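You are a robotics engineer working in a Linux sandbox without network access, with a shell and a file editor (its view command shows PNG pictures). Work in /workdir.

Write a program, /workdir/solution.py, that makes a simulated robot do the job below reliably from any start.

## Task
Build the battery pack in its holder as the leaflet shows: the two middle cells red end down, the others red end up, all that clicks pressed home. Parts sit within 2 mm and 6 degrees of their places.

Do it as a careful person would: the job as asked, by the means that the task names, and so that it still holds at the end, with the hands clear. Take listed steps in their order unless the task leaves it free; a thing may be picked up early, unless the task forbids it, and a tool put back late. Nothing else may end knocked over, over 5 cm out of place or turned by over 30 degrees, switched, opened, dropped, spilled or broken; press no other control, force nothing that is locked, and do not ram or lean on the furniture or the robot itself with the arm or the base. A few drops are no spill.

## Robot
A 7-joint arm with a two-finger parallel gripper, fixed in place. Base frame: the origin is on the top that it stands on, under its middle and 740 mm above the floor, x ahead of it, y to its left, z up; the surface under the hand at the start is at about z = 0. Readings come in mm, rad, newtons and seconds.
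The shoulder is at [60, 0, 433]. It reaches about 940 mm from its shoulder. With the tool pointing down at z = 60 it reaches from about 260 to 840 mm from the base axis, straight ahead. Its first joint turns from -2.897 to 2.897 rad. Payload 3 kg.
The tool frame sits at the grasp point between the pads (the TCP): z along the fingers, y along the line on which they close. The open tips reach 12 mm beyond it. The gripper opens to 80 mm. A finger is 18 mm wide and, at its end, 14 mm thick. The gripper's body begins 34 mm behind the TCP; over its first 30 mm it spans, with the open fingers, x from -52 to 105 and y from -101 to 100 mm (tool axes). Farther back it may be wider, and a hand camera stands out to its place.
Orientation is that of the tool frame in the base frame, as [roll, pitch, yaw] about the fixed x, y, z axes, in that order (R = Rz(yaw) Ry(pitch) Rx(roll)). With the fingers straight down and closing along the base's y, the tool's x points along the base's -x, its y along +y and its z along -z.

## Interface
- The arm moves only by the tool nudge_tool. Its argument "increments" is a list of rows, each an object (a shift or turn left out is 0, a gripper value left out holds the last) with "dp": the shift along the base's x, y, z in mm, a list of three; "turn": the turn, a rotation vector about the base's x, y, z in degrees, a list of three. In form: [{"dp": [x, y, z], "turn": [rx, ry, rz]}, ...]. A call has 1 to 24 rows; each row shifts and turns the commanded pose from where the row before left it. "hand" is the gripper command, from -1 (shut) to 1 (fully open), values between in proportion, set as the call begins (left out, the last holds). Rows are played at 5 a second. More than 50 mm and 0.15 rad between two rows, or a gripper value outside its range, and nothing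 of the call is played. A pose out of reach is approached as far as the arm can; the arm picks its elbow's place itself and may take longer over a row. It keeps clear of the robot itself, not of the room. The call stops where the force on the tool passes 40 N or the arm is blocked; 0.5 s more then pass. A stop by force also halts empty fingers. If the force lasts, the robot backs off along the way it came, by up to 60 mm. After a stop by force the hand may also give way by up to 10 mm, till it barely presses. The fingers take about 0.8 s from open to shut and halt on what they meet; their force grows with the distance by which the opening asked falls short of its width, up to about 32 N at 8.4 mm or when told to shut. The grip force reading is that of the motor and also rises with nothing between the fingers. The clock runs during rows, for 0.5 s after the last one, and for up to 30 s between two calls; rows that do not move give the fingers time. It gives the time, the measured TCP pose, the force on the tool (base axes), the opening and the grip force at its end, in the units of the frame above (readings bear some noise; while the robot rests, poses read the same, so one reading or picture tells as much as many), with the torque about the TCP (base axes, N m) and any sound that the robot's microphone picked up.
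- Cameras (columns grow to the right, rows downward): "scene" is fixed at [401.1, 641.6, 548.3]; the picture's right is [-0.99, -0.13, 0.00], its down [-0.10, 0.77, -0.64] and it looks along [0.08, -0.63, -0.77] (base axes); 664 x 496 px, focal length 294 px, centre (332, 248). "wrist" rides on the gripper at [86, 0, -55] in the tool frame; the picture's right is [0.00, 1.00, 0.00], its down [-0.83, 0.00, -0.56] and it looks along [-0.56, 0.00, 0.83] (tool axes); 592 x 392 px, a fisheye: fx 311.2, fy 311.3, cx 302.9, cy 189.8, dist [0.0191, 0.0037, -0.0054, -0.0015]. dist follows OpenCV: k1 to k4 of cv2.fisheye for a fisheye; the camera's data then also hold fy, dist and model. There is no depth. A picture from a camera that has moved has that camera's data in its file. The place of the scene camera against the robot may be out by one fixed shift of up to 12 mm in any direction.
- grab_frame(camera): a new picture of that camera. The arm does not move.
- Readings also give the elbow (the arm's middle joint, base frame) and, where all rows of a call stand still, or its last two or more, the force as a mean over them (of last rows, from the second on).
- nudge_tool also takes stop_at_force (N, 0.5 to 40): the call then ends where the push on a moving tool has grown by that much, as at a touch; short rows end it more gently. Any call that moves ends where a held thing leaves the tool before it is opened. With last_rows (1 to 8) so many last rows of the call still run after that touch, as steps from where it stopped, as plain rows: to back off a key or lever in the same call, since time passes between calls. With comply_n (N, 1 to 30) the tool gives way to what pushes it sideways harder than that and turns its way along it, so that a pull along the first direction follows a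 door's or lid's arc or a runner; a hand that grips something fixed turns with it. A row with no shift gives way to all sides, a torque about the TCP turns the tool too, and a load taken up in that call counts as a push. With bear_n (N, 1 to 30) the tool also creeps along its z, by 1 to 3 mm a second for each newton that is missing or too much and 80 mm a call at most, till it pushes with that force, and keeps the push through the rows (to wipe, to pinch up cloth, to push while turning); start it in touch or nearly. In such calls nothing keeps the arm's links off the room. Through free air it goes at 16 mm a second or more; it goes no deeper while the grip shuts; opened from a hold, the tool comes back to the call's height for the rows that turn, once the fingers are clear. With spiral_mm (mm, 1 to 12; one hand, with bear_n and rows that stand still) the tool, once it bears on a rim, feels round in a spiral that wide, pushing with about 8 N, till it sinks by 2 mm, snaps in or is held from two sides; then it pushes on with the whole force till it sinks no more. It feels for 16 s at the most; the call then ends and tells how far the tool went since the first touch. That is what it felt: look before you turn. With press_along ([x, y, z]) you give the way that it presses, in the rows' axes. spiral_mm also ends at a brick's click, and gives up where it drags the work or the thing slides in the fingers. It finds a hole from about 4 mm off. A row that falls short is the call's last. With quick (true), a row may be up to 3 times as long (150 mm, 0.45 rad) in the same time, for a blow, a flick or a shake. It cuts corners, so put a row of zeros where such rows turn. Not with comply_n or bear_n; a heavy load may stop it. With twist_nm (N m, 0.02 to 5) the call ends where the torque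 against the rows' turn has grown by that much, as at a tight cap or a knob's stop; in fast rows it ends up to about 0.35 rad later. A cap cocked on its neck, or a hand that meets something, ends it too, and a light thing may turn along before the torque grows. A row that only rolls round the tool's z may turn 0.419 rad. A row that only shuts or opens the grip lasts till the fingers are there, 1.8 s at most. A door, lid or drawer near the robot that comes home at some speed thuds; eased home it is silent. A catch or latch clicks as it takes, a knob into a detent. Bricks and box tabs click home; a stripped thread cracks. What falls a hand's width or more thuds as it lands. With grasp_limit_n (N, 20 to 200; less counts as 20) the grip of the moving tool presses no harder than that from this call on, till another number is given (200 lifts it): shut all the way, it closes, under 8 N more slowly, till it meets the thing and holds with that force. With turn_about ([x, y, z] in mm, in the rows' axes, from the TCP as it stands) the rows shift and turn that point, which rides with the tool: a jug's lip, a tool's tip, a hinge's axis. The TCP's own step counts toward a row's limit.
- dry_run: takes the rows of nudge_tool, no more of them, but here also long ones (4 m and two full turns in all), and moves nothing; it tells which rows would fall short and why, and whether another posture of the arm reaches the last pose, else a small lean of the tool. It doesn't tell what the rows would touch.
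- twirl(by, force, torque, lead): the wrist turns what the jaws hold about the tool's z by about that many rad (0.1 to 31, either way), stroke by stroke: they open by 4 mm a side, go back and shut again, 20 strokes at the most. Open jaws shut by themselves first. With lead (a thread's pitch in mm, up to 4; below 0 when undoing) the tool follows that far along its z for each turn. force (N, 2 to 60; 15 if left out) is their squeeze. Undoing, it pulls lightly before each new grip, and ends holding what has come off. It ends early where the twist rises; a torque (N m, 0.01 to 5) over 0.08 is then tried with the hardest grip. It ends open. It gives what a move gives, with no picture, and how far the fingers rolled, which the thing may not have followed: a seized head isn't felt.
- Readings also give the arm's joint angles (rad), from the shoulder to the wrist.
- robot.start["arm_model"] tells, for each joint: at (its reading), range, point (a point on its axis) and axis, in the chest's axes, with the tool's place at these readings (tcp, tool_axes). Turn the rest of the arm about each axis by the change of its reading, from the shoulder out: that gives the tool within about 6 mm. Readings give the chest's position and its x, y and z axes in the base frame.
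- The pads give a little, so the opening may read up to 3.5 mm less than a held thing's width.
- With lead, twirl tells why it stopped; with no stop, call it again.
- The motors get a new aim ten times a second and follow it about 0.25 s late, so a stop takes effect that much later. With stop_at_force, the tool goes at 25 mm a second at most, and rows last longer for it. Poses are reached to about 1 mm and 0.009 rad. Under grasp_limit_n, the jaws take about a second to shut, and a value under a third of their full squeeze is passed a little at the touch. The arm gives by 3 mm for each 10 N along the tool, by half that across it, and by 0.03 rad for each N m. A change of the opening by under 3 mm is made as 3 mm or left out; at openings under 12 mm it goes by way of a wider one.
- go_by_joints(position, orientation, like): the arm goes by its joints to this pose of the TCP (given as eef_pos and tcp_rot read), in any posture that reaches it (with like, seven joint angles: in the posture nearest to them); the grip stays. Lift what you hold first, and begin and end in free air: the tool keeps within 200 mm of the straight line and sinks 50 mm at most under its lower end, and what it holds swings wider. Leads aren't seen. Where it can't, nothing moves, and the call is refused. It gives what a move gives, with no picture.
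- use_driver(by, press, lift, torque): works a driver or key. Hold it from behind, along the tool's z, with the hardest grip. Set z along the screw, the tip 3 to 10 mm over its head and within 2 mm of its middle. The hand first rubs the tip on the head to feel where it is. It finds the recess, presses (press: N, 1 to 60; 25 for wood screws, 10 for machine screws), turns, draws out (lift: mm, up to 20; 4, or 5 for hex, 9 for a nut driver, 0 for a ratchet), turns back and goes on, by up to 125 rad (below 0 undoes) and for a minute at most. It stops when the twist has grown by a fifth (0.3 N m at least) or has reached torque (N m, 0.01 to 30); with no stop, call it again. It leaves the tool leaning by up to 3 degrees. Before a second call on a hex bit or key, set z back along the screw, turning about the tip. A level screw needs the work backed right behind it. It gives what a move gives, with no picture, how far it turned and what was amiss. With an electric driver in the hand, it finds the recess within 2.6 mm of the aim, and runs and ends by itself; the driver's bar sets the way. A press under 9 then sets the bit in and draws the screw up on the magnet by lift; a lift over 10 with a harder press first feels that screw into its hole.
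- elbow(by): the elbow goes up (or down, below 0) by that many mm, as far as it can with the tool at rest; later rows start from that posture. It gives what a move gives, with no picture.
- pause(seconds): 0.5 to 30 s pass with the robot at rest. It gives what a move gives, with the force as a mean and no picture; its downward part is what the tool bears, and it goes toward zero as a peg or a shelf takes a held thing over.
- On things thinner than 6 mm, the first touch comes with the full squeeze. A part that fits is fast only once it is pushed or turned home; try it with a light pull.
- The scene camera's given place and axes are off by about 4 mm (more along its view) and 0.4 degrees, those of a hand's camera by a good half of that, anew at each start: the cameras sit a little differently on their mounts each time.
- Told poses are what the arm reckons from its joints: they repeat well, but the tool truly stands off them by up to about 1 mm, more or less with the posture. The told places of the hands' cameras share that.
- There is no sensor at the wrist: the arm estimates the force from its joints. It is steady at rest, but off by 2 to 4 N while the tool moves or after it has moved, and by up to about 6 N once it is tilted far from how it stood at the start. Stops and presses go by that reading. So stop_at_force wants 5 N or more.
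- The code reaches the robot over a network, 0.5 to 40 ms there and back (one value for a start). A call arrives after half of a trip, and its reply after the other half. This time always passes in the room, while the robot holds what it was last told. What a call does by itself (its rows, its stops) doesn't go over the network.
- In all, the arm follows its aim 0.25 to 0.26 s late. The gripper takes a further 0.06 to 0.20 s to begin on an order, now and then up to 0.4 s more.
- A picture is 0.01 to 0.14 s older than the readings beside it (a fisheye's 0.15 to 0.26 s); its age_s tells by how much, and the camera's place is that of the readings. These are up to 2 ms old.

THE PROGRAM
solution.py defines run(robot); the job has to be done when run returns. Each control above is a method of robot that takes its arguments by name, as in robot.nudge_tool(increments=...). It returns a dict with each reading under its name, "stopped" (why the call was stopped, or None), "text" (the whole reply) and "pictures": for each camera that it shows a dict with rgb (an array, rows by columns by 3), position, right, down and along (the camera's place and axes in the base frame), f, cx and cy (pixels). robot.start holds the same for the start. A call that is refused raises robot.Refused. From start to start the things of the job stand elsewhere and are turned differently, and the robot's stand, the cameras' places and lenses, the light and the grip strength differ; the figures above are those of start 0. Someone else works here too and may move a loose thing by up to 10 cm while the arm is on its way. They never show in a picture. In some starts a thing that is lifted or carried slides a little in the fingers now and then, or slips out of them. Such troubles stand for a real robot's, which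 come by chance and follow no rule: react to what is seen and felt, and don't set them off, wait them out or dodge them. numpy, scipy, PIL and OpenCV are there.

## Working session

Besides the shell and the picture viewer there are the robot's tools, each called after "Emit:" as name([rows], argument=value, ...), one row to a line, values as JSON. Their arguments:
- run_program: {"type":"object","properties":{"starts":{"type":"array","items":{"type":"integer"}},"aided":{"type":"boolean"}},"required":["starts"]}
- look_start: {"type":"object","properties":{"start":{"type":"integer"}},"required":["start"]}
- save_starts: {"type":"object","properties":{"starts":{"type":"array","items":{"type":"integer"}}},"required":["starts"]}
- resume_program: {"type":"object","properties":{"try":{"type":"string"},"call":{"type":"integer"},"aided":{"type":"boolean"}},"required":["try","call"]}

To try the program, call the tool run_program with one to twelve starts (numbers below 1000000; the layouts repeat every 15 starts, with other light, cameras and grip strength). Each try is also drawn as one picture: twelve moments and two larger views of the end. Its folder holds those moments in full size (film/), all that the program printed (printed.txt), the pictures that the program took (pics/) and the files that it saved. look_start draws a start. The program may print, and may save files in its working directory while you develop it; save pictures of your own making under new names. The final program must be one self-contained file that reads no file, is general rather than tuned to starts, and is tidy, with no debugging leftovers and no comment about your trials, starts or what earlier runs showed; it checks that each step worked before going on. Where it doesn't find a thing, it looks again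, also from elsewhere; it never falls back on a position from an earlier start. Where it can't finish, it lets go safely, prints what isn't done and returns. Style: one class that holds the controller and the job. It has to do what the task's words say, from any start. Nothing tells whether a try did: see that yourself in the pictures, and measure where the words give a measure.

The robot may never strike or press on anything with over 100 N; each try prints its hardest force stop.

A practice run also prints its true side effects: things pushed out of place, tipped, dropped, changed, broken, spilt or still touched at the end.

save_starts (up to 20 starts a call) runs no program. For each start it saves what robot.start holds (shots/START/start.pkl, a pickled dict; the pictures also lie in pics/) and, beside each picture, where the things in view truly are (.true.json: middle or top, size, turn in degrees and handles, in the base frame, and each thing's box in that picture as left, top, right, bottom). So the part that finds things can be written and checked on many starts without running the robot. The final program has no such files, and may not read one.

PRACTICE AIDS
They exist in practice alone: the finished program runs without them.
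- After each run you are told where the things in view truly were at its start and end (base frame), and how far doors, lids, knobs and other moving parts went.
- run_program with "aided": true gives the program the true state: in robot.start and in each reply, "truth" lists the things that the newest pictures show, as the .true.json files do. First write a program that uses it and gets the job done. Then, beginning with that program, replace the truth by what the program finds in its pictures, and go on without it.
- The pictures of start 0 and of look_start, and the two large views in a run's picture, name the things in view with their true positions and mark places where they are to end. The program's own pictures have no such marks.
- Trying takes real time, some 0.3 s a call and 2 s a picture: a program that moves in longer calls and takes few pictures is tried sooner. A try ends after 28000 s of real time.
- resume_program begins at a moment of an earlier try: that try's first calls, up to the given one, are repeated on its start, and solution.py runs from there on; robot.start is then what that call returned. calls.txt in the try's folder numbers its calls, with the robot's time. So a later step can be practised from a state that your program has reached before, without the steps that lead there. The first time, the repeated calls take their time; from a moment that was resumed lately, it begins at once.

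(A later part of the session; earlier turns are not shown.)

```bash
cd /workdir && cat src/00_head.py src/10_geometry.py src/20_models.py
```

```text
"""Builds the battery pack in its holder. Lengths are in mm, poses are 4 x 4 matrices."""
from functools import cache
from types import SimpleNamespace

import cv2
import numpy as np
from numpy.linalg import inv, norm
from scipy.ndimage import distance_transform_edt, grey_dilation
from scipy.spatial import cKDTree
from scipy.spatial.transform import Rotation

X, Y, Z = np.eye(3)
FACETS = np.array([[np.cos(a), np.sin(a), 0] for a in np.arange(24) * np.pi / 12] + [Z, -Z])
OPPOSITE = (FACETS @ FACETS.T).argmin(1)
QUARTERS = Rotation.create_group("O").as_matrix()   # the 24 turns of a cube
CAMERA, SIGHT = np.array([85.65, 0, -54.6]), np.array([-.5622, 0, .827])   # the wrist camera, in the tool's frame
BACK = 60     # how far behind a grasp the hand stops for a last look
WALL = 500    # how far behind the holder the wall stands
STIFFNESS = 3   # of the arm, in N/mm

# A colour is a set of strokes in the plane of log(red / green), log(blue / green):
# from, to, width, and the least and most log brightness.
HUES = {
    "bench": [(-.17, -.11, -.55, -.23, .06, 3.75, 5.3), (-.55, -.23, -1.6, -.37, .08, 3.3, 4.9)],
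    "pcb": [(-.2, -.14, -.4, -.27, .06, 4.3, 5.3), (-.35, -.32, -1.1, -.52, .09, 3.2, 4.9)],
    "chip": [(0, .03, -.12, -.02, .1, 2, 4.5), (0, .03, -.5, -.24, .11, 2, 4.1)],
    "lamp": [(-.25, -.1, -.35, .3, .2, 4.4, 6)],
    "black": [(0, .03, -.12, -.02, .1, 2, 4.35), (0, .03, -.5, -.2, .11, 2, 3.55)],
    "slate": [(-.02, .03, -.12, .06, .09, 3.4, 4.85), (-.1, .06, -.38, -.08, .09, 3.1, 4.15)],
    "white": [(0, 0, -.06, .02, .075, 4.3, 6), (-.05, 0, -.2, -.08, .05, 3.9, 4.6)],
    "wood": [(.05, -.13, .02, -.2, .07, 4, 5.6)],
    "red": [(.42, -.03, 1.3, -.15, .22, 3, 5.4)],
    "blue": [(-.2, .27, -.9, .33, .18, 3, 5.2), (-.4, .5, -.9, .6, .2, 3, 5.2)],
    "copper": [(.27, -.36, .55, -.55, .12, 3.5, 5.7)],
    "gold": [(0, -.45, .15, -.7, .2, 3.6, 5.7), (.2, -.6, .65, -1.15, .19, 3, 5.5)],
    "yellow": [(.1, -.42, .2, -1.6, .13, 3.8, 5.6)],
    "teal": [(-.5, -.03, -1.5, -.13, .07, 3.4, 5.3)],
}
COLOURS = list(HUES)


# ---------------------------------------------------------------- geometry

def turn(axis, degrees):
    return Rotation.from_rotvec(np.radians(degrees) * np.asarray(axis, float)).as_matrix()


def pose(R=np.eye(3), p=(0, 0, 0)):
    T = np.eye(4)
    T[:3, :3], T[:3, 3] = R, p
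    return T


def apply(T, points):
    return np.asarray(points, float) @ T[:3, :3].T + T[:3, 3]


def shifted(T, by):
    """One pose or many, moved without turning."""
    return T + pose(p=by) - np.eye(4)


def nudged(T, step, about):
    """T shifted by step[:3] and turned by the rotation vector step[3:] about a point."""
    R = Rotation.from_rotvec(step[3:]).as_matrix()
    return pose(R @ T[:3, :3], R @ (T[:3, 3] - about) + about + step[:3])


def rotvec(R):
    return Rotation.from_matrix(R).as_rotvec()


def angle(A, B):
    """Degrees between the orientations of two poses."""
    return np.degrees(np.arccos(np.clip((np.sum(A[:3, :3] * B[:3, :3]) - 1) / 2, -1, 1)))


def unit(v):
    return v / (norm(v, axis=-1, keepdims=True) + 1e-12)


def grid(*axes):
    return np.stack(np.meshgrid(*axes, indexing="ij"), -1).reshape(-1, len(axes)).astype(float)


def outline(x, y, w, h, r, step):
    """Points round a rounded rectangle, and the outward normals there."""
    points, normals = [], []
    for k, (sx, sy) in enumerate([(1, 1), (-1, 1), (-1, -1), (1, -1)]):
        corner = np.array([x + sx * (w / 2 - r), y + sy * (h / 2 - r)])
        count = int(round(r * np.pi / 2 / step))
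        for a in (k + (np.arange(count) + .5) / max(count, 1)) * np.pi / 2:
            normals.append([np.cos(a), np.sin(a)])
            points.append(corner + r * np.array(normals[-1]))
        a, length = (k + 1) * np.pi / 2, (h if k % 2 else w) - 2 * r
        n, count = np.array([np.cos(a), np.sin(a)]), int(round(length / step))
        for s in (np.arange(count) + .5) / max(count, 1) * length:
            normals.append(n)
            points.append(corner + r * n + s * np.array([-n[1], n[0]]))
    return np.reshape(points, (-1, 2)), np.reshape(normals, (-1, 2))


def make_shape(slabs):
    """A body made of slabs (colour, x, y, width, depth, corner radius, bottom, top).

    A slab of colour None is a hole in the last solid slab before it."""
    size = np.array([s[1:] for s in slabs], float)
    solid = np.array([s[0] is not None for s in slabs])
    owner = np.maximum.accumulate(np.where(solid, np.arange(len(slabs)), 0))
    x, y, w, h, r, z0, z1 = size.T
    reach = (size[:, :2] @ FACETS[:-2, :2].T + r[:, None]
             + np.c_[w / 2 - r, h / 2 - r] @ abs(FACETS[:-2, :2]).T)
    low, high = np.c_[x - w / 2, y - h / 2, z0][solid].min(0), np.c_[x + w / 2, y + h / 2, z1][solid].max(0)
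    step = np.clip(norm(high - low) / 60, .8, 4)
    rims = []
    for i, s in enumerate(size):
        points, normals = outline(*s[:5], step)
        for z in s[5:] if s[6] - s[5] > .3 else s[6:]:
            ones = np.ones((len(points), 1))
            rims.append(np.hstack([points, z * ones, -normals[:, 1:], normals[:, :1], 0 * ones, i * ones]))
    shape = SimpleNamespace(
        size=size, solid=solid, owner=owner, planes=np.c_[reach, z1, -z0].astype("f"), step=step,
        colour=np.array([COLOURS.index(slabs[i][0]) for i in owner]), rims=np.vstack(rims),
        low=low, high=high, middle=(low + high) / 2, radius=norm(high - low) / 2, templates={})
    skin = []
    for s in size[solid]:
        gap = max(2.5, 2 * step)
        points = outline(*s[:5], min(gap, s[4] + 1))[0] if s[4] > 2 else outline(*s[:4], 0, gap)[0]
        corners = s[:2] + grid([-1, 1], [-1, 1]) * (s[2:4] / 2 - .3 * s[4])
        face = s[:2] + grid(*[np.linspace(-1, 1, int(d / gap / 2) + 2) * (d / 2 - .3 * s[4]) for d in s[2:4]])
        for z in np.linspace(s[5], s[6], int((s[6] - s[5]) / gap / 2) + 2):
            ring = np.vstack([points, corners] + [face] * (z in s[5:]))
            skin.append(np.c_[ring, np.full(len(ring), z)])
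    skin = np.vstack(skin)
    shape.skin = skin[abs(distance(shape, skin)) < .35]
    return shape


def distance(shape, points):
    """Signed distance of points, given in the shape's frame, from the shape."""
    x, y, w, h, r, z0, z1 = shape.size.T
    p = points[..., None]
    a, b = abs(p[..., 0, :] - x) - w / 2 + r, abs(p[..., 1, :] - y) - h / 2 + r
    side = np.hypot(np.maximum(a, 0), np.maximum(b, 0)) + np.minimum(np.maximum(a, b), 0) - r
    level = np.maximum(z0 - p[..., 2, :], p[..., 2, :] - z1)
    d = np.hypot(np.maximum(side, 0), np.maximum(level, 0)) + np.minimum(np.maximum(side, level), 0)
    for i in np.flatnonzero(~shape.solid):
        d[..., shape.owner[i]] = np.maximum(d[..., shape.owner[i]], -d[..., i])
    return d[..., shape.solid].min(-1)


def cast(shape, T, origin, rays):
    """Where unit rays first meet a shape at pose T: distance (inf if nowhere), slab and facet."""
    origin, rays = (origin - T[:3, 3]) @ T[:3, :3], rays @ T[:3, :3]
    depth, slab, facet = np.full(len(rays), np.inf), np.zeros(len(rays), int), np.zeros(len(rays), int)
    near = np.flatnonzero(norm(np.cross(shape.middle - origin, rays), axis=1) < shape.radius)
    if not len(near):
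        return depth, slab, facet
    rate = (rays[near] @ FACETS.T + 1e-9).astype("f")[:, None]
    t = (shape.planes - (FACETS @ origin).astype("f")) / rate
    entering, leaving = np.where(rate < 0, t, -1e9), np.where(rate > 0, t, 1e9)
    t_in, t_out = entering.max(2), leaving.min(2)
    hit = np.where(shape.solid, t_in, t_out)
    good = (t_in < t_out) & (hit > 0) & (hit >= t_in[:, shape.owner]) & (hit < t_out[:, shape.owner])
    for i in np.flatnonzero(~shape.solid):
        good &= ~((shape.owner == shape.owner[i]) & (hit > t_in[:, i, None]) & (hit < t_out[:, i, None]))
    hit = np.where(good, hit, np.inf)
    rows, first = np.arange(len(near)), hit.argmin(1)
    depth[near], slab[near] = hit[rows, first], first
    facet[near] = np.where(shape.solid[first], entering[rows, first].argmax(1),
                           OPPOSITE[leaving[rows, first].argmin(1)])
    return depth, slab, facet


def bottom(shape, T):
    """The height of a shape's lowest point, for one pose or many."""
    return (T[..., 2, :3] @ shape.skin.T).min(-1) + T[..., 2, 3]


def level(shape, T):
    """A pose turned about the shape's middle till its most upright axis is plumb."""
    up = np.argmax(abs(T[2, :3]))
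    lean = np.cross(T[:3, up] * np.sign(T[2, up]), Z)
    return nudged(T, np.r_[0, 0, 0, unit(lean) * np.arcsin(norm(lean))], apply(T, shape.middle))


def variants(shape, T, rests):
    """The poses, turned from T by quarters, in which the shape lies at the same place in one of the rests."""
    found, middle, flat = {}, apply(T, shape.middle), level(shape, T)
    for Q in QUARTERS:
        R = T[:3, :3] @ Q
        if any(flat[2, :3] @ Q @ rest[2, :3] > .7 for rest in rests):
            P = pose(R, middle - R @ shape.middle)
            found[tuple(np.rint(Q[:, 2] if is_round(shape) else Q.ravel()))] = shifted(P, Z * (bottom(shape, T) - bottom(shape, P)))
    return list(found.values())


def is_round(shape, T=np.eye(4)):
    """Whether a shape in this pose looks the same from all sides."""
    return abs(T[2, 2]) > .99 and not shape.size[:, :2].any() and np.allclose(shape.size[:, 2], 2 * shape.size[:, 4])


def clearance(shape, poses, points, most=12.):
    """For each pose of a shape, how near it comes to the points, up to a limit."""
    result = np.full(len(poses), most)
    for k, T in enumerate(poses):
        local = (points - T[:3, 3]) @ T[:3, :3]
        local = local[(abs(local - shape.middle) < (shape.high - shape.low) / 2 + most).all(1)]
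        result[k] = distance(shape, local).min(initial=most)
    return result


def overlap(shape, T, others):
    """How deep a shape would reach into the bench or other things."""
    points, depth = apply(T, shape.skin), -bottom(shape, T) - shape.radius ** 2 / 400
    for other, at in others:
        if norm(apply(at, other.middle) - apply(T, shape.middle)) < other.radius + shape.radius:
            depth = max(depth, -clearance(other, [at], points)[0], -clearance(shape, [T], apply(at, other.skin))[0],
                        12 * (other is shape) - norm(apply(at, other.middle) - apply(T, shape.middle)) / 2)
    return depth


def lies_on(thing, other):
    """Whether a thing touches another or lies just over it."""
    return clearance(thing.shape, [thing.T, shifted(thing.T, -Z * 8)], apply(other.T, other.shape.skin)).min() < 3


# ---------------------------------------------------------------- the things

def block(colour, w, h, r, z0, z1, x=0, y=0):
    return colour, x, y, w, h, r, z0 - .01 * (not colour), z1 + .01 * (not colour)


def disc(colour, d, z0, z1, x=0, y=0):
    return block(colour, d, d, d / 2, z0, z1, x, y)


def bus_plate(width):
    return [block("copper", width, 43.4, 1.5, 0, 1), disc("gold", 7.8, 1, 15.7)]


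SIDES, PITCH = (-1, 1), 21.8
BORES = [(x, y) for x in (0, -PITCH, PITCH) for y in (-12.35, 12.35)]
POSTS = (-10.8, PITCH)
SHAPES = {name: make_shape(slabs) for name, slabs in {
    "holder": [block("white", 124.2, 88.2, 4, 0, 10), block("yellow", 32, 8.2, 0, 2, 10.2, y=-40.2)]
    + [block("white", 6, 69, 0, 10, 17, x=40.6 * s) for s in SIDES]
    + [block("white", 20, 6, 0, 10, 17, 27.5 * s, 31.7 * t) for s in SIDES for t in SIDES]
    + [disc("white", 8.7, 10, 11.4, 53.2 * s, 34.1 * t) for s in SIDES for t in SIDES],
    "rack": [block("wood", 152.6, 100.5, 5, 0, 16)]
    + [disc(None, 19.4, 4, 16, x, 26 * s) for x in (-48, 0, 48) for s in SIDES],
    "tray": [block("wood", 196, 72, 5, 0, 8), block("wood", 9, 23, 3, 8, 16, x=84)]
    + [block("wood", 5, 60, 0, 8, 16, x=x) for x in (-82.5, -36.5, 4, 50)],
    "plinth": [block("black", 300, 348, 0, 72, 104, 0, 42), disc("white", 160, 0, 330, 60)],
    "leaflet": [block("white", 420, 3, 0, 0, 297), block("white", 420, 100, 0, 60, 220, y=50)],
    "bin": [block("blue", 210, 250, 0, 0, 100, -550, 370)],
    "foot": [block("slate", 74.2, 56.1, 2.5, 0, 11), block(None, 69, 50.8, .5, 6, 11)]
    + [disc("gold", 11.1, 6, 6.2, *b) for b in BORES],
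    "lower spacer": [block("black", 68, 50, 2, 0, 20)] + [disc(None, 19, 0, 20, *b) for b in BORES],
    "cell": [disc("blue", 18.35, 0, 52.2), disc("red", 18.35, 52.2, 64.9), disc("white", 8.1, 64.9, 65.1),
             disc("white", 15, -.1, 0)],
    "upper spacer": [block("white", 68, 50, 2, 0, 14), block(None, 42.2, 45.4, .3, 11, 14, x=-10.9),
                     block(None, 20.4, 45.4, .3, 11, 14, x=21.8)]
    + [disc(None, 12.1, 9, 11, *b) for b in BORES] + [disc(None, 19, 0, 9, *b) for b in BORES],
    "wide bus plate": bus_plate(40.5),
    "narrow bus plate": bus_plate(18.6),
    "insulating plate": [block("yellow", 66, 48, 2, 0, 3)] + [disc(None, 9, 0, 3, x) for x in POSTS],
    "board": [block("pcb", 62, 44, 1.5, 0, 1.6)] + [disc(None, 8.8, 0, 1.6, x) for x in POSTS]
    + [s for x in POSTS for s in (disc("gold", 13.2, 1.6, 1.8, x), disc(None, 8.8, 1.6, 1.8, x))]
    + [block("chip", 6.9, 5.9, 0, 1.6, 3.3, x, 16 * s) for x in (-12.5, -3.5, 18.7, 26.7) for s in SIDES]
    + [block("chip", 4.2, 16, .3, 1.6, 7, x=5.6), block("chip", 7.8, 21.6, 3, 1.6, 9.6, x=-24.4),
       block(None, 2.6, 16.5, .3, 1.6, 9.6, x=-24.4)],
    "fuse": [block("red", 4.8, 19, .5, 6.3, 18.1)] + [block("white", .8, 5.5, 0, 0, 6.3, y=4.8 * s) for s in SIDES],
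    "indicator": [block("blue", 11.8, 22.7, 3, 0, 14)]
    + [block("lamp", 3, 3, 0, 14, 14.2, y=4.83 * k) for k in (-1.5, -.5, .5, 1.5)],
    "sleeve": [block("slate", 74, 56, 2, 0, 73), block(None, 70, 52, .5, 0, 73),
               block("white", 54.6, .2, 0, 25.7, 50.2, y=-28.1)],
    "lid": [block("teal", 74.2, 56.2, 5, 4, 25), disc("white", 8.8, 25, 30), disc(None, 5.2, 25, 30),
            block("teal", 69, 51, 3, 0, 4)],
    "cap": [disc("black", 15.8, 0, 10.7)],
}.items()}

# What the fingers may pinch, where that isn't the part's first slab.
HANDLES = {
    "cell": [disc("blue", 18.35, 0, 65)],
    "wide bus plate": bus_plate(0)[1:],
    "narrow bus plate": bus_plate(0)[1:],
    "board": [block("chip", 4.2, 16, .3, 1.6, 7, x=5.6), block("chip", 7.8, 21.6, 3, 1.6, 9.6, x=-24.4)],
}
# The rib and the print that tell these parts from themselves turned half round an axis: rows of points on the mark.
MARKS = {
    "upper spacer": SimpleNamespace(axis=Z, rows=grid(np.arange(6, 16, .5), range(-5, 6), [13]).reshape(20, -1, 3)),
    "sleeve": SimpleNamespace(axis=-Y, rows=grid(np.r_[-23:-17:.5, 17:23:.5], [-28.2], range(29, 36)).reshape(24, -1, 3)),
}
FURNITURE = ["plinth", "holder", "leaflet", "bin", "rack", "tray"]
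SEARCH_ORDER = FURNITURE + ["insulating plate", "lid", *["cell"] * 6, "sleeve", "upper spacer", "foot", "lower spacer",
                            "wide bus plate", "narrow bus plate", "indicator", "fuse", "board", "cap"]
LEANING = ("fuse", "board")
SOFT = ("cap",)
TIGHT = ("fuse",)   # doesn't slide into its seat but has to be pushed from the rim on
LEAST = {"board": .28, "foot": .33}   # the quality at which a match is believed, where not 0.4
UPRIGHT, INVERTED = np.eye(3), turn(X, 180)
ON_SIDES = [turn(X, -90), turn(X, 90), turn(Y, -90), turn(Y, 90)]
# How the parts can lie on the bench, the usual way first.
RESTS = {
    "cell": [UPRIGHT, ON_SIDES[0], INVERTED], "cap": [UPRIGHT, ON_SIDES[0]], "fuse": ON_SIDES[2:],
    "sleeve": ON_SIDES + [UPRIGHT, INVERTED],
    "lower spacer": [UPRIGHT] + ON_SIDES[::2],
    **{name: [UPRIGHT, INVERTED] + ON_SIDES for name in ("foot", "upper spacer", "indicator", "lid")},
    **{name: [UPRIGHT, INVERTED] for name in ("wide bus plate", "narrow bus plate", "board")},
    **{name: [UPRIGHT] for name in ("insulating plate", "holder", "rack", "tray")},
}


def step(name, bases, place, entry, flipped=False, yaws=(0, 180), early=0, tilt=8, snaps=False, spread=0):
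    """A step of the leaflet. The part goes to a place in the holder's frame, onto the bases, which it first
    meets entry mm higher up. The fingers let go early mm higher up and may lean by tilt degrees.
    They press it home opened by spread mm."""
    return SimpleNamespace(name=name, bases=bases, entry=entry, early=early, tilt=tilt, yaws=yaws, snaps=snaps,
                           spread=spread, seat=pose(INVERTED if flipped else UPRIGHT, place))


ANY_YAW, PLATES = range(0, 360, 30), ["wide bus plate", "narrow bus plate"]
STEPS = [
    step("foot", ["holder"], (0, 0, 10), 7),
    step("lower spacer", ["foot"], (0, 0, 16), 5),
    *[step("cell", ["lower spacer"], (x, y, 16 if x else 81), 20, not x, ANY_YAW, 13, 0) for x, y in BORES],
    step("upper spacer", ["cell"], (0, 0, 71.8), 9, yaws=[0]),
    *[step(name, ["upper spacer"], (x, 0, 83), 3) for name, x in zip(PLATES, POSTS)],
    step("insulating plate", PLATES, (0, 0, 86), 13, yaws=[0], early=3),
    step("board", ["insulating plate"], (0, 0, 89), 10, yaws=[0]),
    step("fuse", ["board"], (-24.4, 0, 92.6), 6.3, tilt=61, snaps=True),
    step("indicator", ["board"], (5.6, 0, 90.8), 5.4, snaps=True),
    step("sleeve", ["upper spacer"], (0, 0, 21), 68, yaws=[0], snaps=True, spread=42),
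    step("lid", ["sleeve"], (0, 0, 91.2), 4, snaps=True, spread=20),
    step("cap", ["lid"], (0, 0, 116.7), 4.5, yaws=ANY_YAW, snaps=True),
]


@cache
def hand_shape(inner, outer, pad=0):
    """The gripper in the tool's frame, its fingers anywhere between two openings and its body padded."""
    body = [(62, 202, 25, -34, 0), (32, 36, 0, -46, -36), (42, 46, 0, -48.5, 73), (30, 46, 0, -58, 90)]
    finger = [(18, 14, -8, 12.3, 0), (21, 17, -22, -8, 2), (22, 26, -34, -22, 0)]
    return make_shape([block("white", w + 2 * pad, h + 2 * pad, r, -110, z + pad, x) for w, h, r, z, x in body]
                      + [disc("white", 115, -260, -110)]
                      + [block("black", w, h + (outer - inner) / 2, 0, z0, z1, y=s * ((outer + inner) / 4 + h / 2 + y))
                         for w, h, z0, z1, y in finger for s in SIDES])
```

```bash
cd /workdir && cat src/40_arm.py src/50_grasps.py && sed -n 1,330p src/60_builder.py
```

```text
# ---------------------------------------------------------------- kinematics

def make_arm(start):
    model, chest = start["arm_model"], pose(np.transpose(start["chest axes"]), start["chest position"])
    axes = unit(np.array(model["axis"]) @ chest[:3, :3].T)
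    home = chest @ pose(Rotation.from_matrix(np.transpose(model["tool_axes"])).as_matrix(), model["tcp"])
    low, high = np.transpose(model["range"]) + [[.06], [-.05]]
    low[3] = .52
    return SimpleNamespace(at=np.array(model["at"]), low=low, high=high, points=apply(chest, model["point"]),
                           axes=axes, cross=np.cross(np.eye(3), axes[:, None]), home=home)


def forward(arm, q):
    """For rows of joint angles: the tool's poses, and a point on each joint's axis and its direction."""
    T, points, axes = np.tile(np.eye(4), (len(q), 1, 1)), [], []
    for point, axis, K, a in zip(arm.points, arm.axes, arm.cross, (q - arm.at).T[:, :, None, None]):
        points.append(T[:, :3, :3] @ point + T[:, :3, 3])
        axes.append(T[:, :3, :3] @ axis)
        T[:, :3, :3] = T[:, :3, :3] @ (np.eye(3) + np.sin(a) * K + (1 - np.cos(a)) * (K @ K))
        T[:, :3, 3] = points[-1] - T[:, :3, :3] @ point
    return T @ arm.home, np.stack(points, 1), np.stack(axes, 1)


def inverse(arm, poses, seed=None):
    """Joint angles for poses of the tool, with the elbow up, and whether they reach them."""
    middle = (arm.low[6] + arm.high[6]) / 2
    if seed is None:
        q = np.tile([0, .5, 0, 2, 0, .7, 0], (len(poses), 1))
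        q[:, 0] = np.arctan2(poses[:, 1, 3], poses[:, 0, 3] - arm.points[0, 0])
        q[:, 6] = q[:, 0] - np.arctan2(-poses[:, 0, 1], poses[:, 1, 1])
    else:
        q = np.broadcast_to(seed, (len(poses), 7))
    ease, endless, rounds = np.array([1, 1, .35, 1, 1, 1, 1]), np.array([0] * 6 + [99]), 40 if seed is None else 14
    for k in range(rounds):
        T, points, axes = forward(arm, q)
        error = np.hstack([(poses - T)[:, :3, 3] / 300, np.cross(T[:, :3, :3], poses[:, :3, :3], axis=1).sum(2) / 2])
        J = np.concatenate([np.cross(axes, T[:, None, :3, 3] - points) / 300, axes], 2).transpose(0, 2, 1) * ease
        wish = -q * [0, 0, .5, 0, .05, 0, 0] * (k < rounds - 14)
        rest = np.linalg.solve(J @ J.transpose(0, 2, 1) + 1e-3 * np.eye(6), error[..., None] - J @ wish[..., None])
        step = ((J.transpose(0, 2, 1) @ rest)[..., 0] + wish) * ease
        q = np.clip(q + step / np.maximum(1, abs(step).max(1, keepdims=True) / .3), arm.low - endless, arm.high + endless)
    if seed is None:
        q[:, 6] = (q[:, 6] - middle + np.pi) % (2 * np.pi) - np.pi + middle
    reached = (norm(error, axis=1) < .003) & ((T * poses)[:, :3, :3].sum((1, 2)) > 2)
    spare = np.minimum(q - arm.low, arm.high - q).min(1)
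    return np.clip(q, arm.low, arm.high), reached & (spare > (.04 if seed is None else -1e-6))


def tool_turn(heading, tilt=0):
    """The fingers down and the camera looking along a heading; a tilt swings the fingers that way."""
    return turn(Z, heading) @ turn(Y, -tilt) @ np.diag([-1., 1, -1])


def pinches(name, T, floor):
    """The ways to pinch a part from above: tool poses in the part's frame, with their width and merit."""
    shape, found = SHAPES[name], []
    for x, y, w, h, r, z0, z1 in [s[1:] for s in HANDLES.get(name, [])] or shape.size[:1]:
        centre, half, curved = np.array([x, y, (z0 + z1) / 2]), np.array([w, h, z1 - z0]) / 2, h == 2 * r
        for axis in FACETS[:24] if curved else FACETS[[0, 6, 12, 18, 24, 25]]:
            width = w if curved else 2 * half @ abs(axis)
            if width > 76 or abs(T[2, :3] @ axis) > .47:
                continue
            first = X if axis[2] else Z
            second = np.cross(axis, first)
            extent = half @ abs(first), 1.5 if curved else half @ abs(second) - .5 * r
            face = grid(*[(np.arange(n) + .5) / n * 2 - 1 for n in np.clip(np.int32(extent) * 4, 4, 40)]) * extent
            patch = 4 * np.prod(extent) / len(face) * (3 if curved else 1)
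            for swing in np.arange(0, 360, 7.5):
                c, s = np.cos(np.radians(swing)), np.sin(np.radians(swing))
                along, across = c * first + s * second, c * second - s * first
                if T[2, :3] @ along > -.48:
                    continue
                u, v = face @ [-s, c], face @ [c, s]
                offsets = np.unique(np.round(np.linspace(-1, 1, 9) * u.max() / 3)) * 3
                under, up = abs(u - offsets[:, None]) < 8.7, T[2, :3]
                depth = np.where(under, v, 99).min(1)[:, None] + [3, 4, 5.5, 7, 9, 11, 13, 16, 20, 25] - 12.6
                tips = (apply(T, centre)[2] + offsets * (up @ across) + 12.3 * (up @ along) - 9 * abs(up @ across)
                        - (width / 2 + 20) * abs(up @ axis))
                depth = np.c_[depth, (tips - floor - 1.2) / -(up @ along)]
                firm = under * np.clip((10 - abs(u - offsets[:, None])) / 4, .5, 1)
                area = patch * (firm[:, None] * (abs(v - depth[..., None] - 2) < 10.2)).sum(2)
                i, j = np.nonzero((area > 3) & (depth <= depth[:, -1:]))
                G = np.tile(pose(np.c_[across, axis, along]), (len(i), 1, 1))
                G[:, :3, 3] = centre + np.outer(offsets[i], across) + np.outer(depth[i, j], along)
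                lever = abs((G[:, :3, 3] - shape.middle) @ across)
                merit = .6 * np.log(np.minimum(area[i, j], 200)) - lever / 50 - abs(offsets[i]) / 60 - .5 * (width > 70)
                found.append((G, np.full(len(i), width), np.full(len(i), swing), merit - T[2, :3] @ along - 3 * abs(T[2, :3] @ axis)))
    return [np.concatenate(column) for column in zip(*found)]


def corner_pinches(name, T, floor):
    """The like for pinches from any side, at whatever sticks out. The part may turn as the fingers close."""
    shape, flat, found = SHAPES[name], level(SHAPES[name], T), []
    points = apply(flat, (make_shape(HANDLES[name][-1:]) if name in HANDLES else shape).skin)
    for heading, tilt, depth in grid(range(0, 360, 15), np.arange(-30, 53, 7.5), (3.4, 6, 10)):
        R = tool_turn(heading, tilt)
        local = points @ turn(Z, heading)
        tip = turn(Z, heading) @ (local.min(0) + local.max(0)) / 2
        tip[2] = max(points[:, 2].max() - depth, floor + 1.2) + 9 * abs(R[2, 0])
        width = np.ptp(local[:, 1])
        if width < 70:
            found.append((inv(flat) @ pose(R, tip - 12.3 * R[:, 2]), width, -tilt, depth / 10 - width / 8 + R[2, 2] ** 2))
    return [np.array(column) for column in zip(*found)] or pinches(name, T, floor)


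# ---------------------------------------------------------------- the controller and the job

class PackBuilder:
    """Finds the parts with the wrist camera and builds the pack from them, checking each step."""

    def __init__(self, robot):
        self.robot, self.arm, self.rng = robot, make_arm(robot.start), np.random.default_rng(0)
        self.mount, self.gains, self.held, self.bench, self.failures = np.eye(4), np.ones(3), None, 0., 0
        self.clicked = False   # whether the part of the present step was heard to go home
        self.things = [SimpleNamespace(name=name, shape=SHAPES[name], T=None, last=None, sure=True,
                                       loose=name not in FURNITURE) for name in SEARCH_ORDER]
        self.holder, self.leaflet = self.named("holder")[0], self.named("leaflet")[0]
        self.named("plinth")[0].T = np.eye(4)
        self.read(robot.start)
        self.aim = self.tcp

    def named(self, name):
        return [thing for thing in self.things if thing.name == name]

    def known(self, *without):
        return [t for t in self.things if t.T is not None and not any(t is other for other in without)]

    def loose(self, *without):
        return [thing for thing in self.known(*without) if thing.loose]

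    def scenery(self, *without):
        return [(thing.shape, thing.T) for thing in self.known(*without)]

    # ------------------------------------------------------------ moving

    def read(self, reply):
        self.reply, self.q, self.opening = reply, np.array(reply["joint angles"]), reply["gripper_width"]
        self.tcp = pose(Rotation.from_euler("xyz", reply["tcp_rot"]).as_matrix(), reply["eef_pos"])
        self.force, heard = np.array(reply["ft_force"]), str(reply.get("heard"))
        if "snap" in heard or "pop" in heard:
            self.clicked = heard.rfind("snap") > heard.rfind("pop")
        if self.held:
            self.held.T = self.tcp @ self.held.in_hand

    def call(self, control, **arguments):
        """Works a control of the robot; tells why it stopped early, if it did."""
        self.read(getattr(self.robot, control)(**arguments))
        thing, stopped = self.held, self.reply["stopped"]
        if thing and (self.opening < .3 * thing.width or "left the tool" in (stopped or "")):
            self.held, self.aim = None, self.tcp
            self.forget(thing)
            raise RuntimeError(f"the {thing.name} slipped out of the fingers")
        return stopped

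    def slide(self, T, speed=150, **options):
        """Goes to a pose in a straight line; tells whether nothing stopped it."""
        shift, spin = T[:3, 3] - self.aim[:3, 3], np.degrees(rotvec(T[:3, :3] @ self.aim[:3, :3].T))
        count = int(max(norm(shift) / (speed / 5), norm(spin) / 6)) + 1
        rows = [{"dp": (shift / count).tolist(), "turn": (spin / count).tolist()}] * count
        stopped = any(self.call("nudge_tool", increments=rows[i:i + 24], **options) for i in range(0, count, 24))
        way = unit(shift)
        self.aim = shifted(T, way * (way @ (self.tcp[:3, 3] - T[:3, 3]))) if stopped else T
        return not stopped

    def grip(self, opening, **options):
        self.call("nudge_tool", increments=[{"dp": [0, 0, 0]}] * 3, hand=min(opening, 80) / 40 - 1, **options)

    def hand(self):
        return hand_shape(round(self.opening), round(self.opening))

    def obstacles(self, around, *without, reach=330):
        """Surface points of the known things near a place."""
        points = np.vstack([apply(T, shape.skin) for shape, T in self.scenery(self.held, *without)])
        return points[norm(points[:, :2] - around[:2], axis=1) < reach]

    def reach(self, poses, seed=None):
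        """Joint angles for poses, and whether the arm gets there clear of the leaflet and the wall."""
        q, good = inverse(self.arm, poses, seed)
        return q, good & self.arm_clear(q)

    def arm_clear(self, q, margin=10):
        """Whether the arm keeps off the wall, the leaflet, the plinth and what stands on the bench."""
        if self.holder.T is None:
            return np.ones(len(q), bool)
        tool, joints, _ = forward(self.arm, q)
        elbow, wrist, tip = joints[:, 3], joints[:, 5], tool[:, :3, 3]
        balls = np.stack([elbow, (elbow + wrist) / 2, (elbow + 3 * wrist) / 4, wrist, tip - 200 * tool[:, :3, 2], tip], 1)
        near = apply(inv(self.holder.T), balls)
        good = (near[..., 1] < WALL - 100 - margin).all(1)
        good &= (near[:, :5, 2] > np.where(norm(near[:, :5, :2], axis=2) < 120, 180, 115) + margin).all(1)
        for thing in self.leaflet, self.named("plinth")[0]:
            if thing.T is not None:
                good &= (distance(thing.shape, apply(inv(thing.T), balls[:, 2:5])) > 70 + margin).all(1)
        return good

    def room(self, poses, most, floor=0):
        """How near the hand and what it holds come to the bench or to other things, at each pose."""
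        points = self.obstacles(poses[len(poses) // 2, :3, 3], reach=2000)
        bodies = [(self.hand(), poses)] + ([(self.held.shape, poses @ self.held.in_hand)] if self.held else [])
        points = points[points[:, 2] > min(bottom(shape, at).min() for shape, at in bodies) - most]
        return np.min([np.minimum(clearance(shape, at, points, most), bottom(shape, at) - floor) for shape, at in bodies], 0)

    def travel(self, T):
        """Goes to a pose in free air by the joints, rising and keeping off the plinth as far as is needed."""
        (goal,), _ = inverse(self.arm, T[None])
        least = 18. if self.held or norm((T - self.tcp)[:2, 3]) < 40 else 80.
        tightest = min(self.room(np.array([self.tcp, T]), 6.).min() - 1.5, 3)
        for out, height in grid([0, 60], [0, 60, 90, 120, 150, 190, 230, 280, 340, 420]):
            ends = np.array([shifted(P, Z * max(height - P[2, 3], 0) + X * out * (P[0, 3] < 330)) for P in (self.tcp, T)])
            (up, over), _ = inverse(self.arm, ends, np.array([self.q, goal]))
            path = np.linspace(up, over, int(abs(over - up).max() / .04) + 3)
            lifts = np.vstack([np.linspace(self.q, up, 8), np.linspace(over, goal, 8)])
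            if (self.arm_clear(path, 0).all() and self.room(forward(self.arm, path)[0], 18., least - 18).min() >= 18
                    and self.room(forward(self.arm, lifts)[0], 6.).min() >= tightest):
                legs = int((abs(over - up) / ([.8] * 6 + [2.4])).max()) + 1
                stops = [up, *np.linspace(up, over, legs + 1)[1:], goal]
                if all(self.swing(q) for q, before in zip(stops, [self.q] + stops) if abs(q - before).max() > .004):
                    return
        raise RuntimeError("no free way was found for the arm")

    def swing(self, q):
        """Goes to a posture; tells whether the robot agreed to."""
        T = forward(self.arm, q[None])[0][0]
        try:
            stopped = self.call("go_by_joints", position=T[:3, 3].tolist(), like=q.tolist(),
                                orientation=Rotation.from_matrix(T[:3, :3]).as_euler("xyz").tolist())
        except self.robot.Refused:
            return angle(T, self.aim) < 20 and self.slide(T, 25, stop_at_force=10)
        self.aim = self.tcp if stopped else T
        if stopped:
            raise RuntimeError(f"the arm was stopped on its way: {stopped}")
        return True

    # ------------------------------------------------------------ looking

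    def look(self):
        self.call("pause", seconds=.5)
        picture = self.robot.grab_frame(camera="wrist")["pictures"]["wrist"]
        return make_view(picture, self.mount, self.gains, (self.hand(), self.tcp))

    def look_at(self, point, distance, heading=None, tilt=-10, unlike=None, side=None):
        """A picture of a point from about this distance, heading and tilt, from unlike another view, or from a side."""
        radial = np.degrees(np.arctan2(point[1], point[0] - 60))
        turns, tilts, ranges = grid(np.arange(-150, 181, 30), np.arange(-58, 39, 12), [1, 1.25, 1.6]).T
        R = np.array([tool_turn(radial + a, b) for a, b in zip(turns, tilts)])
        eyes = point - R @ SIGHT * distance * ranges[:, None]
        poses, ways = np.array([pose(r, eye - r @ CAMERA) for r, eye in zip(R, eyes)]), unit(eyes - point)
        q, good = self.reach(poses)
        good &= self.room(poses, 30.) >= 30
        cost = abs(tilts - tilt) / 20 + 4 * ranges + abs(q - self.q).sum(1) / 3 + 100 * ~good
        for shape, T in self.scenery():
            if shape.radius > 30 and overlap(SHAPES["cap"], pose(p=point), [(shape, T)]) < 1:
                cost += 6 * (cast(shape, T, point, ways)[0] < distance)
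        if heading is not None:
            cost += abs(turns - heading) / 10
        if unlike:
            cost += 15 * np.maximum(ways @ unit(unlike.T[:3, 3] - point) - .75, 0)
        if side is not None:
            cost += 20 * np.maximum(.65 - ways @ side, 0)
        if cost.min() < 100:
            self.travel(poses[cost.argmin()])
        return self.look()

    def look_twice(self, point, distance=185, tilt=-10):
        first = self.look_at(point, distance, tilt=tilt)
        return [first, self.look_at(point, distance, tilt=tilt, unlike=first)]

    def forget(self, thing):
        if thing.T is not None:
            thing.T, thing.last, thing.sure = None, apply(thing.T, thing.shape.middle), False

    def find(self, name, views, around=None):
        """Searches views for the missing things of a name; one that got lost may lie any way up."""
        shape = SHAPES[name]
        for _ in range(3):
            missing, others = [thing for thing in self.named(name) if thing.T is None], self.scenery()
            if not missing:
                return
            before, usual = len(missing), all(thing.sure for thing in missing)
            rests, backdrops = RESTS[name][:1] if usual else RESTS[name], [backdrop(view, others) for view in views]
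            groups = 6 if name == "holder" else 1
            guesses = candidates(shape, rests, self.places(shape, around), backdrops, groups * (2 * len(missing) + 1))
            results = [result for k in range(groups) for result in refine(
                shape, guesses[k::groups], backdrops, others, self.rng, None, name in LEANING or not usual)]
            for score, T in sorted(results, key=lambda result: -result[0]):
                if missing and score > LEAST.get(name, .4) and overlap(shape, T, self.scenery()) < 8:
                    missing.pop().T = T
            if len(missing) == before:
                return

    def places(self, shape, around=None):
        """A grid of the places, on the bench and on the pack, where a shape may lie."""
        gap = np.clip(np.sort(shape.high - shape.low)[1] / 3.5, 5, 18)
        if self.holder.T is None:
            places = grid(np.arange(0, 850, gap), np.arange(-800, 800, gap), [0])
            return places[abs(norm(places, axis=1) - 550) < 270]
        places = apply(self.holder.T, grid(np.arange(-600, 600, gap), np.arange(-240, 330, gap), [0]))
        for thing in self.known():
            if thing.name in ("plinth", "leaflet", "bin"):
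                places = places[distance(thing.shape, apply(inv(thing.T), places + 80 * Z)) > 0]
        pack = np.vstack([apply(t.T, t.shape.skin) for t in self.known() if not t.loose and t.shape.radius < 80])
        tops = places[norm(places - self.holder.T[:3, 3], axis=1) < 50]
        tops[:, 2] = [pack[norm(pack[:, :2] - top[:2], axis=1) < 8, 2].max(initial=0) for top in tops]
        places = np.vstack([places, tops[tops[:, 2] > 18]])
        return places if around is None else places[norm((places - around)[:, :2], axis=1) < 190]

    def find_holder(self):
        """Finds the holder and the leaflet behind it, and calibrates the camera on the holder."""
        self.slide(shifted(self.tcp, Z * max(400 - self.tcp[2, 3], 0)))
        views = []
        for headings, tilt in ((60, 0, -60), -8), ((-90, -30, 30, 90), -20):
            if self.holder.T is None:
                for heading in headings:
                    self.travel(pose(tool_turn(heading, tilt), (430, 0, 430)))
                    views.append(self.look())
                self.find("holder", views)
        if self.holder.T is None:
            raise RuntimeError("the holder was not found")
        middle = self.holder.T[:3, 3]
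        views.append(self.look_at(apply(self.holder.T, (0, 120, 0)), 480, tilt=-34))
        self.leaflet.T, self.named("bin")[0].T = find_leaflet(self.holder.T, views), self.holder.T
        for heading, tilt, distance in (90, 2, 230), (90, -34, 240), (0, -34, 240), (0, 2, 230), (-90, -34, 240), (-90, 2, 230):
            views.append(self.look_at(middle, distance, heading, tilt))
        self.mount, self.holder.T = calibrate(self.holder.shape, self.holder.T, views)
        self.bench, self.gains = self.holder.T[2, 3], self.gains * white_balance(self.holder.T, views)

    def survey(self, close=False):
        """Searches pictures of the whole bench for all that is missing or no longer where it was."""
        xs, ys = (range(-400, 401, 200), (-150, 10, 170)) if close else (range(-375, 376, 250), (-95, 115))
        spots = [(x, y, 0) for k, x in enumerate(xs) for y in ys[::SIDES[k % 2]]]
        spots = apply(self.holder.T, spots + self.rng.uniform(-30, 30, (len(spots), 3)) * [close, close, 0])
        views = [self.look_at(spot, 330 if close else 400, tilt=-28) for spot in spots]
        for thing in self.loose():
            others = self.scenery(thing)
            near = nearest_views([backdrop(view, others) for view in views], apply(thing.T, thing.shape.middle), 3)
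            if quality(thing.shape, thing.T, near, others) < .6 * LEAST.get(thing.name, .4):
                self.forget(thing)
        for name in dict.fromkeys(SEARCH_ORDER):
            self.find(name, views)

    def search(self, thing):
        """Looks for a thing round where it was last, then all over the bench."""
        self.forget(thing)
        thing.sure = False
        if thing.last is not None:
            self.find(thing.name, self.look_twice(thing.last * [1, 1, 0], 330, -28), thing.last)
        for close in False, True:
            if thing.T is None:
                self.survey(close)
        if thing.T is None:
            raise RuntimeError(f"the {thing.name} was not found")

    def identify(self, thing, views):
        """Fits a thing anew to close views, in each way that it may lie; tells whether they bear it out."""
        shape, others, rests = thing.shape, self.scenery(thing), None if thing.sure else RESTS[thing.name]
        results = refine(shape, [thing.T], [backdrop(view, others) for view in views], others, self.rng, rests, True)
        if not results or results[0][0] < LEAST.get(thing.name, .4):
            return False
        T, mark = results[0][1], MARKS.get(thing.name)
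        if mark:
            twin = T @ nudged(np.eye(4), np.r_[0, 0, 0, np.pi * mark.axis], shape.middle)
            T = max(T, twin, key=lambda P: contrast(mark, P, views))
        thing.T = self.levelled(thing, T, views)
        return True

    def locate(self, thing):
        """Measures a loose thing's pose from close by, from two sides and from that of its mark."""
        mark = MARKS.get(thing.name)
        for _ in range(3):
            if thing.T is not None:
                middle = apply(thing.T, thing.shape.middle)
                views = self.look_twice(middle)
                while self.identify(thing, views):
                    side = thing.T[:3, :3] @ mark.axis if mark else -Z
                    if side[2] < -.7 or len(views) > 4 or any(facing(mark, thing.T, view) > .4 for view in views):
                        thing.sure = not mark
                        return
                    views.append(self.look_at(middle, 185, side=side))
            self.search(thing)
        raise RuntimeError(f"the {thing.name} could not be made out")

    def levelled(self, thing, T, views):
        """A pose fitted anew as lying flat, if it nearly does."""
        shape, flat = thing.shape, level(thing.shape, T)
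        if angle(flat, T) > 3.5:
            return T
        above = bottom(shape, flat) - self.bench
        prior, spread = (shifted(flat, -Z * above), .08) if above < 2.5 else (flat, 2)
        return fit(shape, flat, views, self.scenery(thing), prior, [3, 3, spread, .1, .1, 5], (3, 2))

    # ------------------------------------------------------------ planning

    def hand_room(self, poses, widths, gaps, points):
        """How near fingers that close on these widths, and the padded hand, come to the bench or the points."""
        room = np.zeros(len(poses))
        for width, gap in {*zip(widths, gaps)}:
            hand, these = hand_shape(round(width) + 3, min(round(width + 2 * gap), 80), 4), (widths == width) & (gaps == gap)
            room[these] = np.minimum(clearance(hand, poses[these], points, 6.), 2 * (bottom(hand, poses[these]) - self.bench))
        return room

    def usable(self, thing, G, widths, merit, ignore=(), judge=None):
        """Those of the best pinches that the hand can take where the thing lies: (row, gap, worth), best first."""
        points, own = self.obstacles(thing.T[:3, 3], thing, *ignore), apply(thing.T, thing.shape.skin)
        merit = merit + self.failures * .2 * np.sin(G[:, :3, :3].reshape(-1, 9) @ self.rng.normal(0, 2, 9))
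        order = np.argsort(-merit)
        order = order[bottom(hand_shape(0, 0, 4), thing.T @ G[order]) > self.bench + 1]
        for chunk in np.array_split(order, len(order) // 400 + 1):
            poses = thing.T @ G[chunk]
            q, good = self.reach(poses)
            chunk, poses, q = chunk[good], poses[good], q[good]
            good = self.reach(poses @ pose(p=-Z * BACK))[1]
            good[good] = self.hand_room(poses[good], widths[chunk[good]], np.full(good.sum(), 4), own) > .8
            rows, poses, q = (np.repeat(a[good], 2, 0) for a in (chunk, poses, q))
            gaps = np.resize([6., 2.5], len(rows))
            room = self.hand_room(poses, widths[rows], gaps, points)
            for back in BACK / 2, BACK:
                good = room > .7
                room[good] = np.minimum(room[good], self.hand_room(poses[good] @ pose(p=-Z * back), widths[rows[good]],
                                                                  gaps[good], points))
            limit = np.minimum(q - self.arm.low, self.arm.high - q).min(1, initial=.3) - np.maximum(abs(q[:, 4]) - 1.2, 0) / 2
            worth = merit[rows] + .25 * np.log(np.maximum(room, .01)) + gaps / 20 + limit - abs(q - self.q).sum(1) / 30
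            worth[room <= .7] = -np.inf
            if judge and np.isfinite(worth).any():
                worth[np.isfinite(worth)] += judge(rows[np.isfinite(worth)])
            best = [(rows[k], gaps[k], worth[k]) for k in np.argsort(-worth) if np.isfinite(worth[k])]
            if best:
                return best
        return []

    def plan_insertion(self, thing, task, ignore=()):
        """A grasp with which the thing can go straight to its seat, if there is one."""
        G, widths, _, merit = pinches(thing.name, thing.T, self.bench)
        seats = np.array([self.holder.T @ task.seat @ pose(turn(Z, yaw)) for yaw in task.yaws])
```

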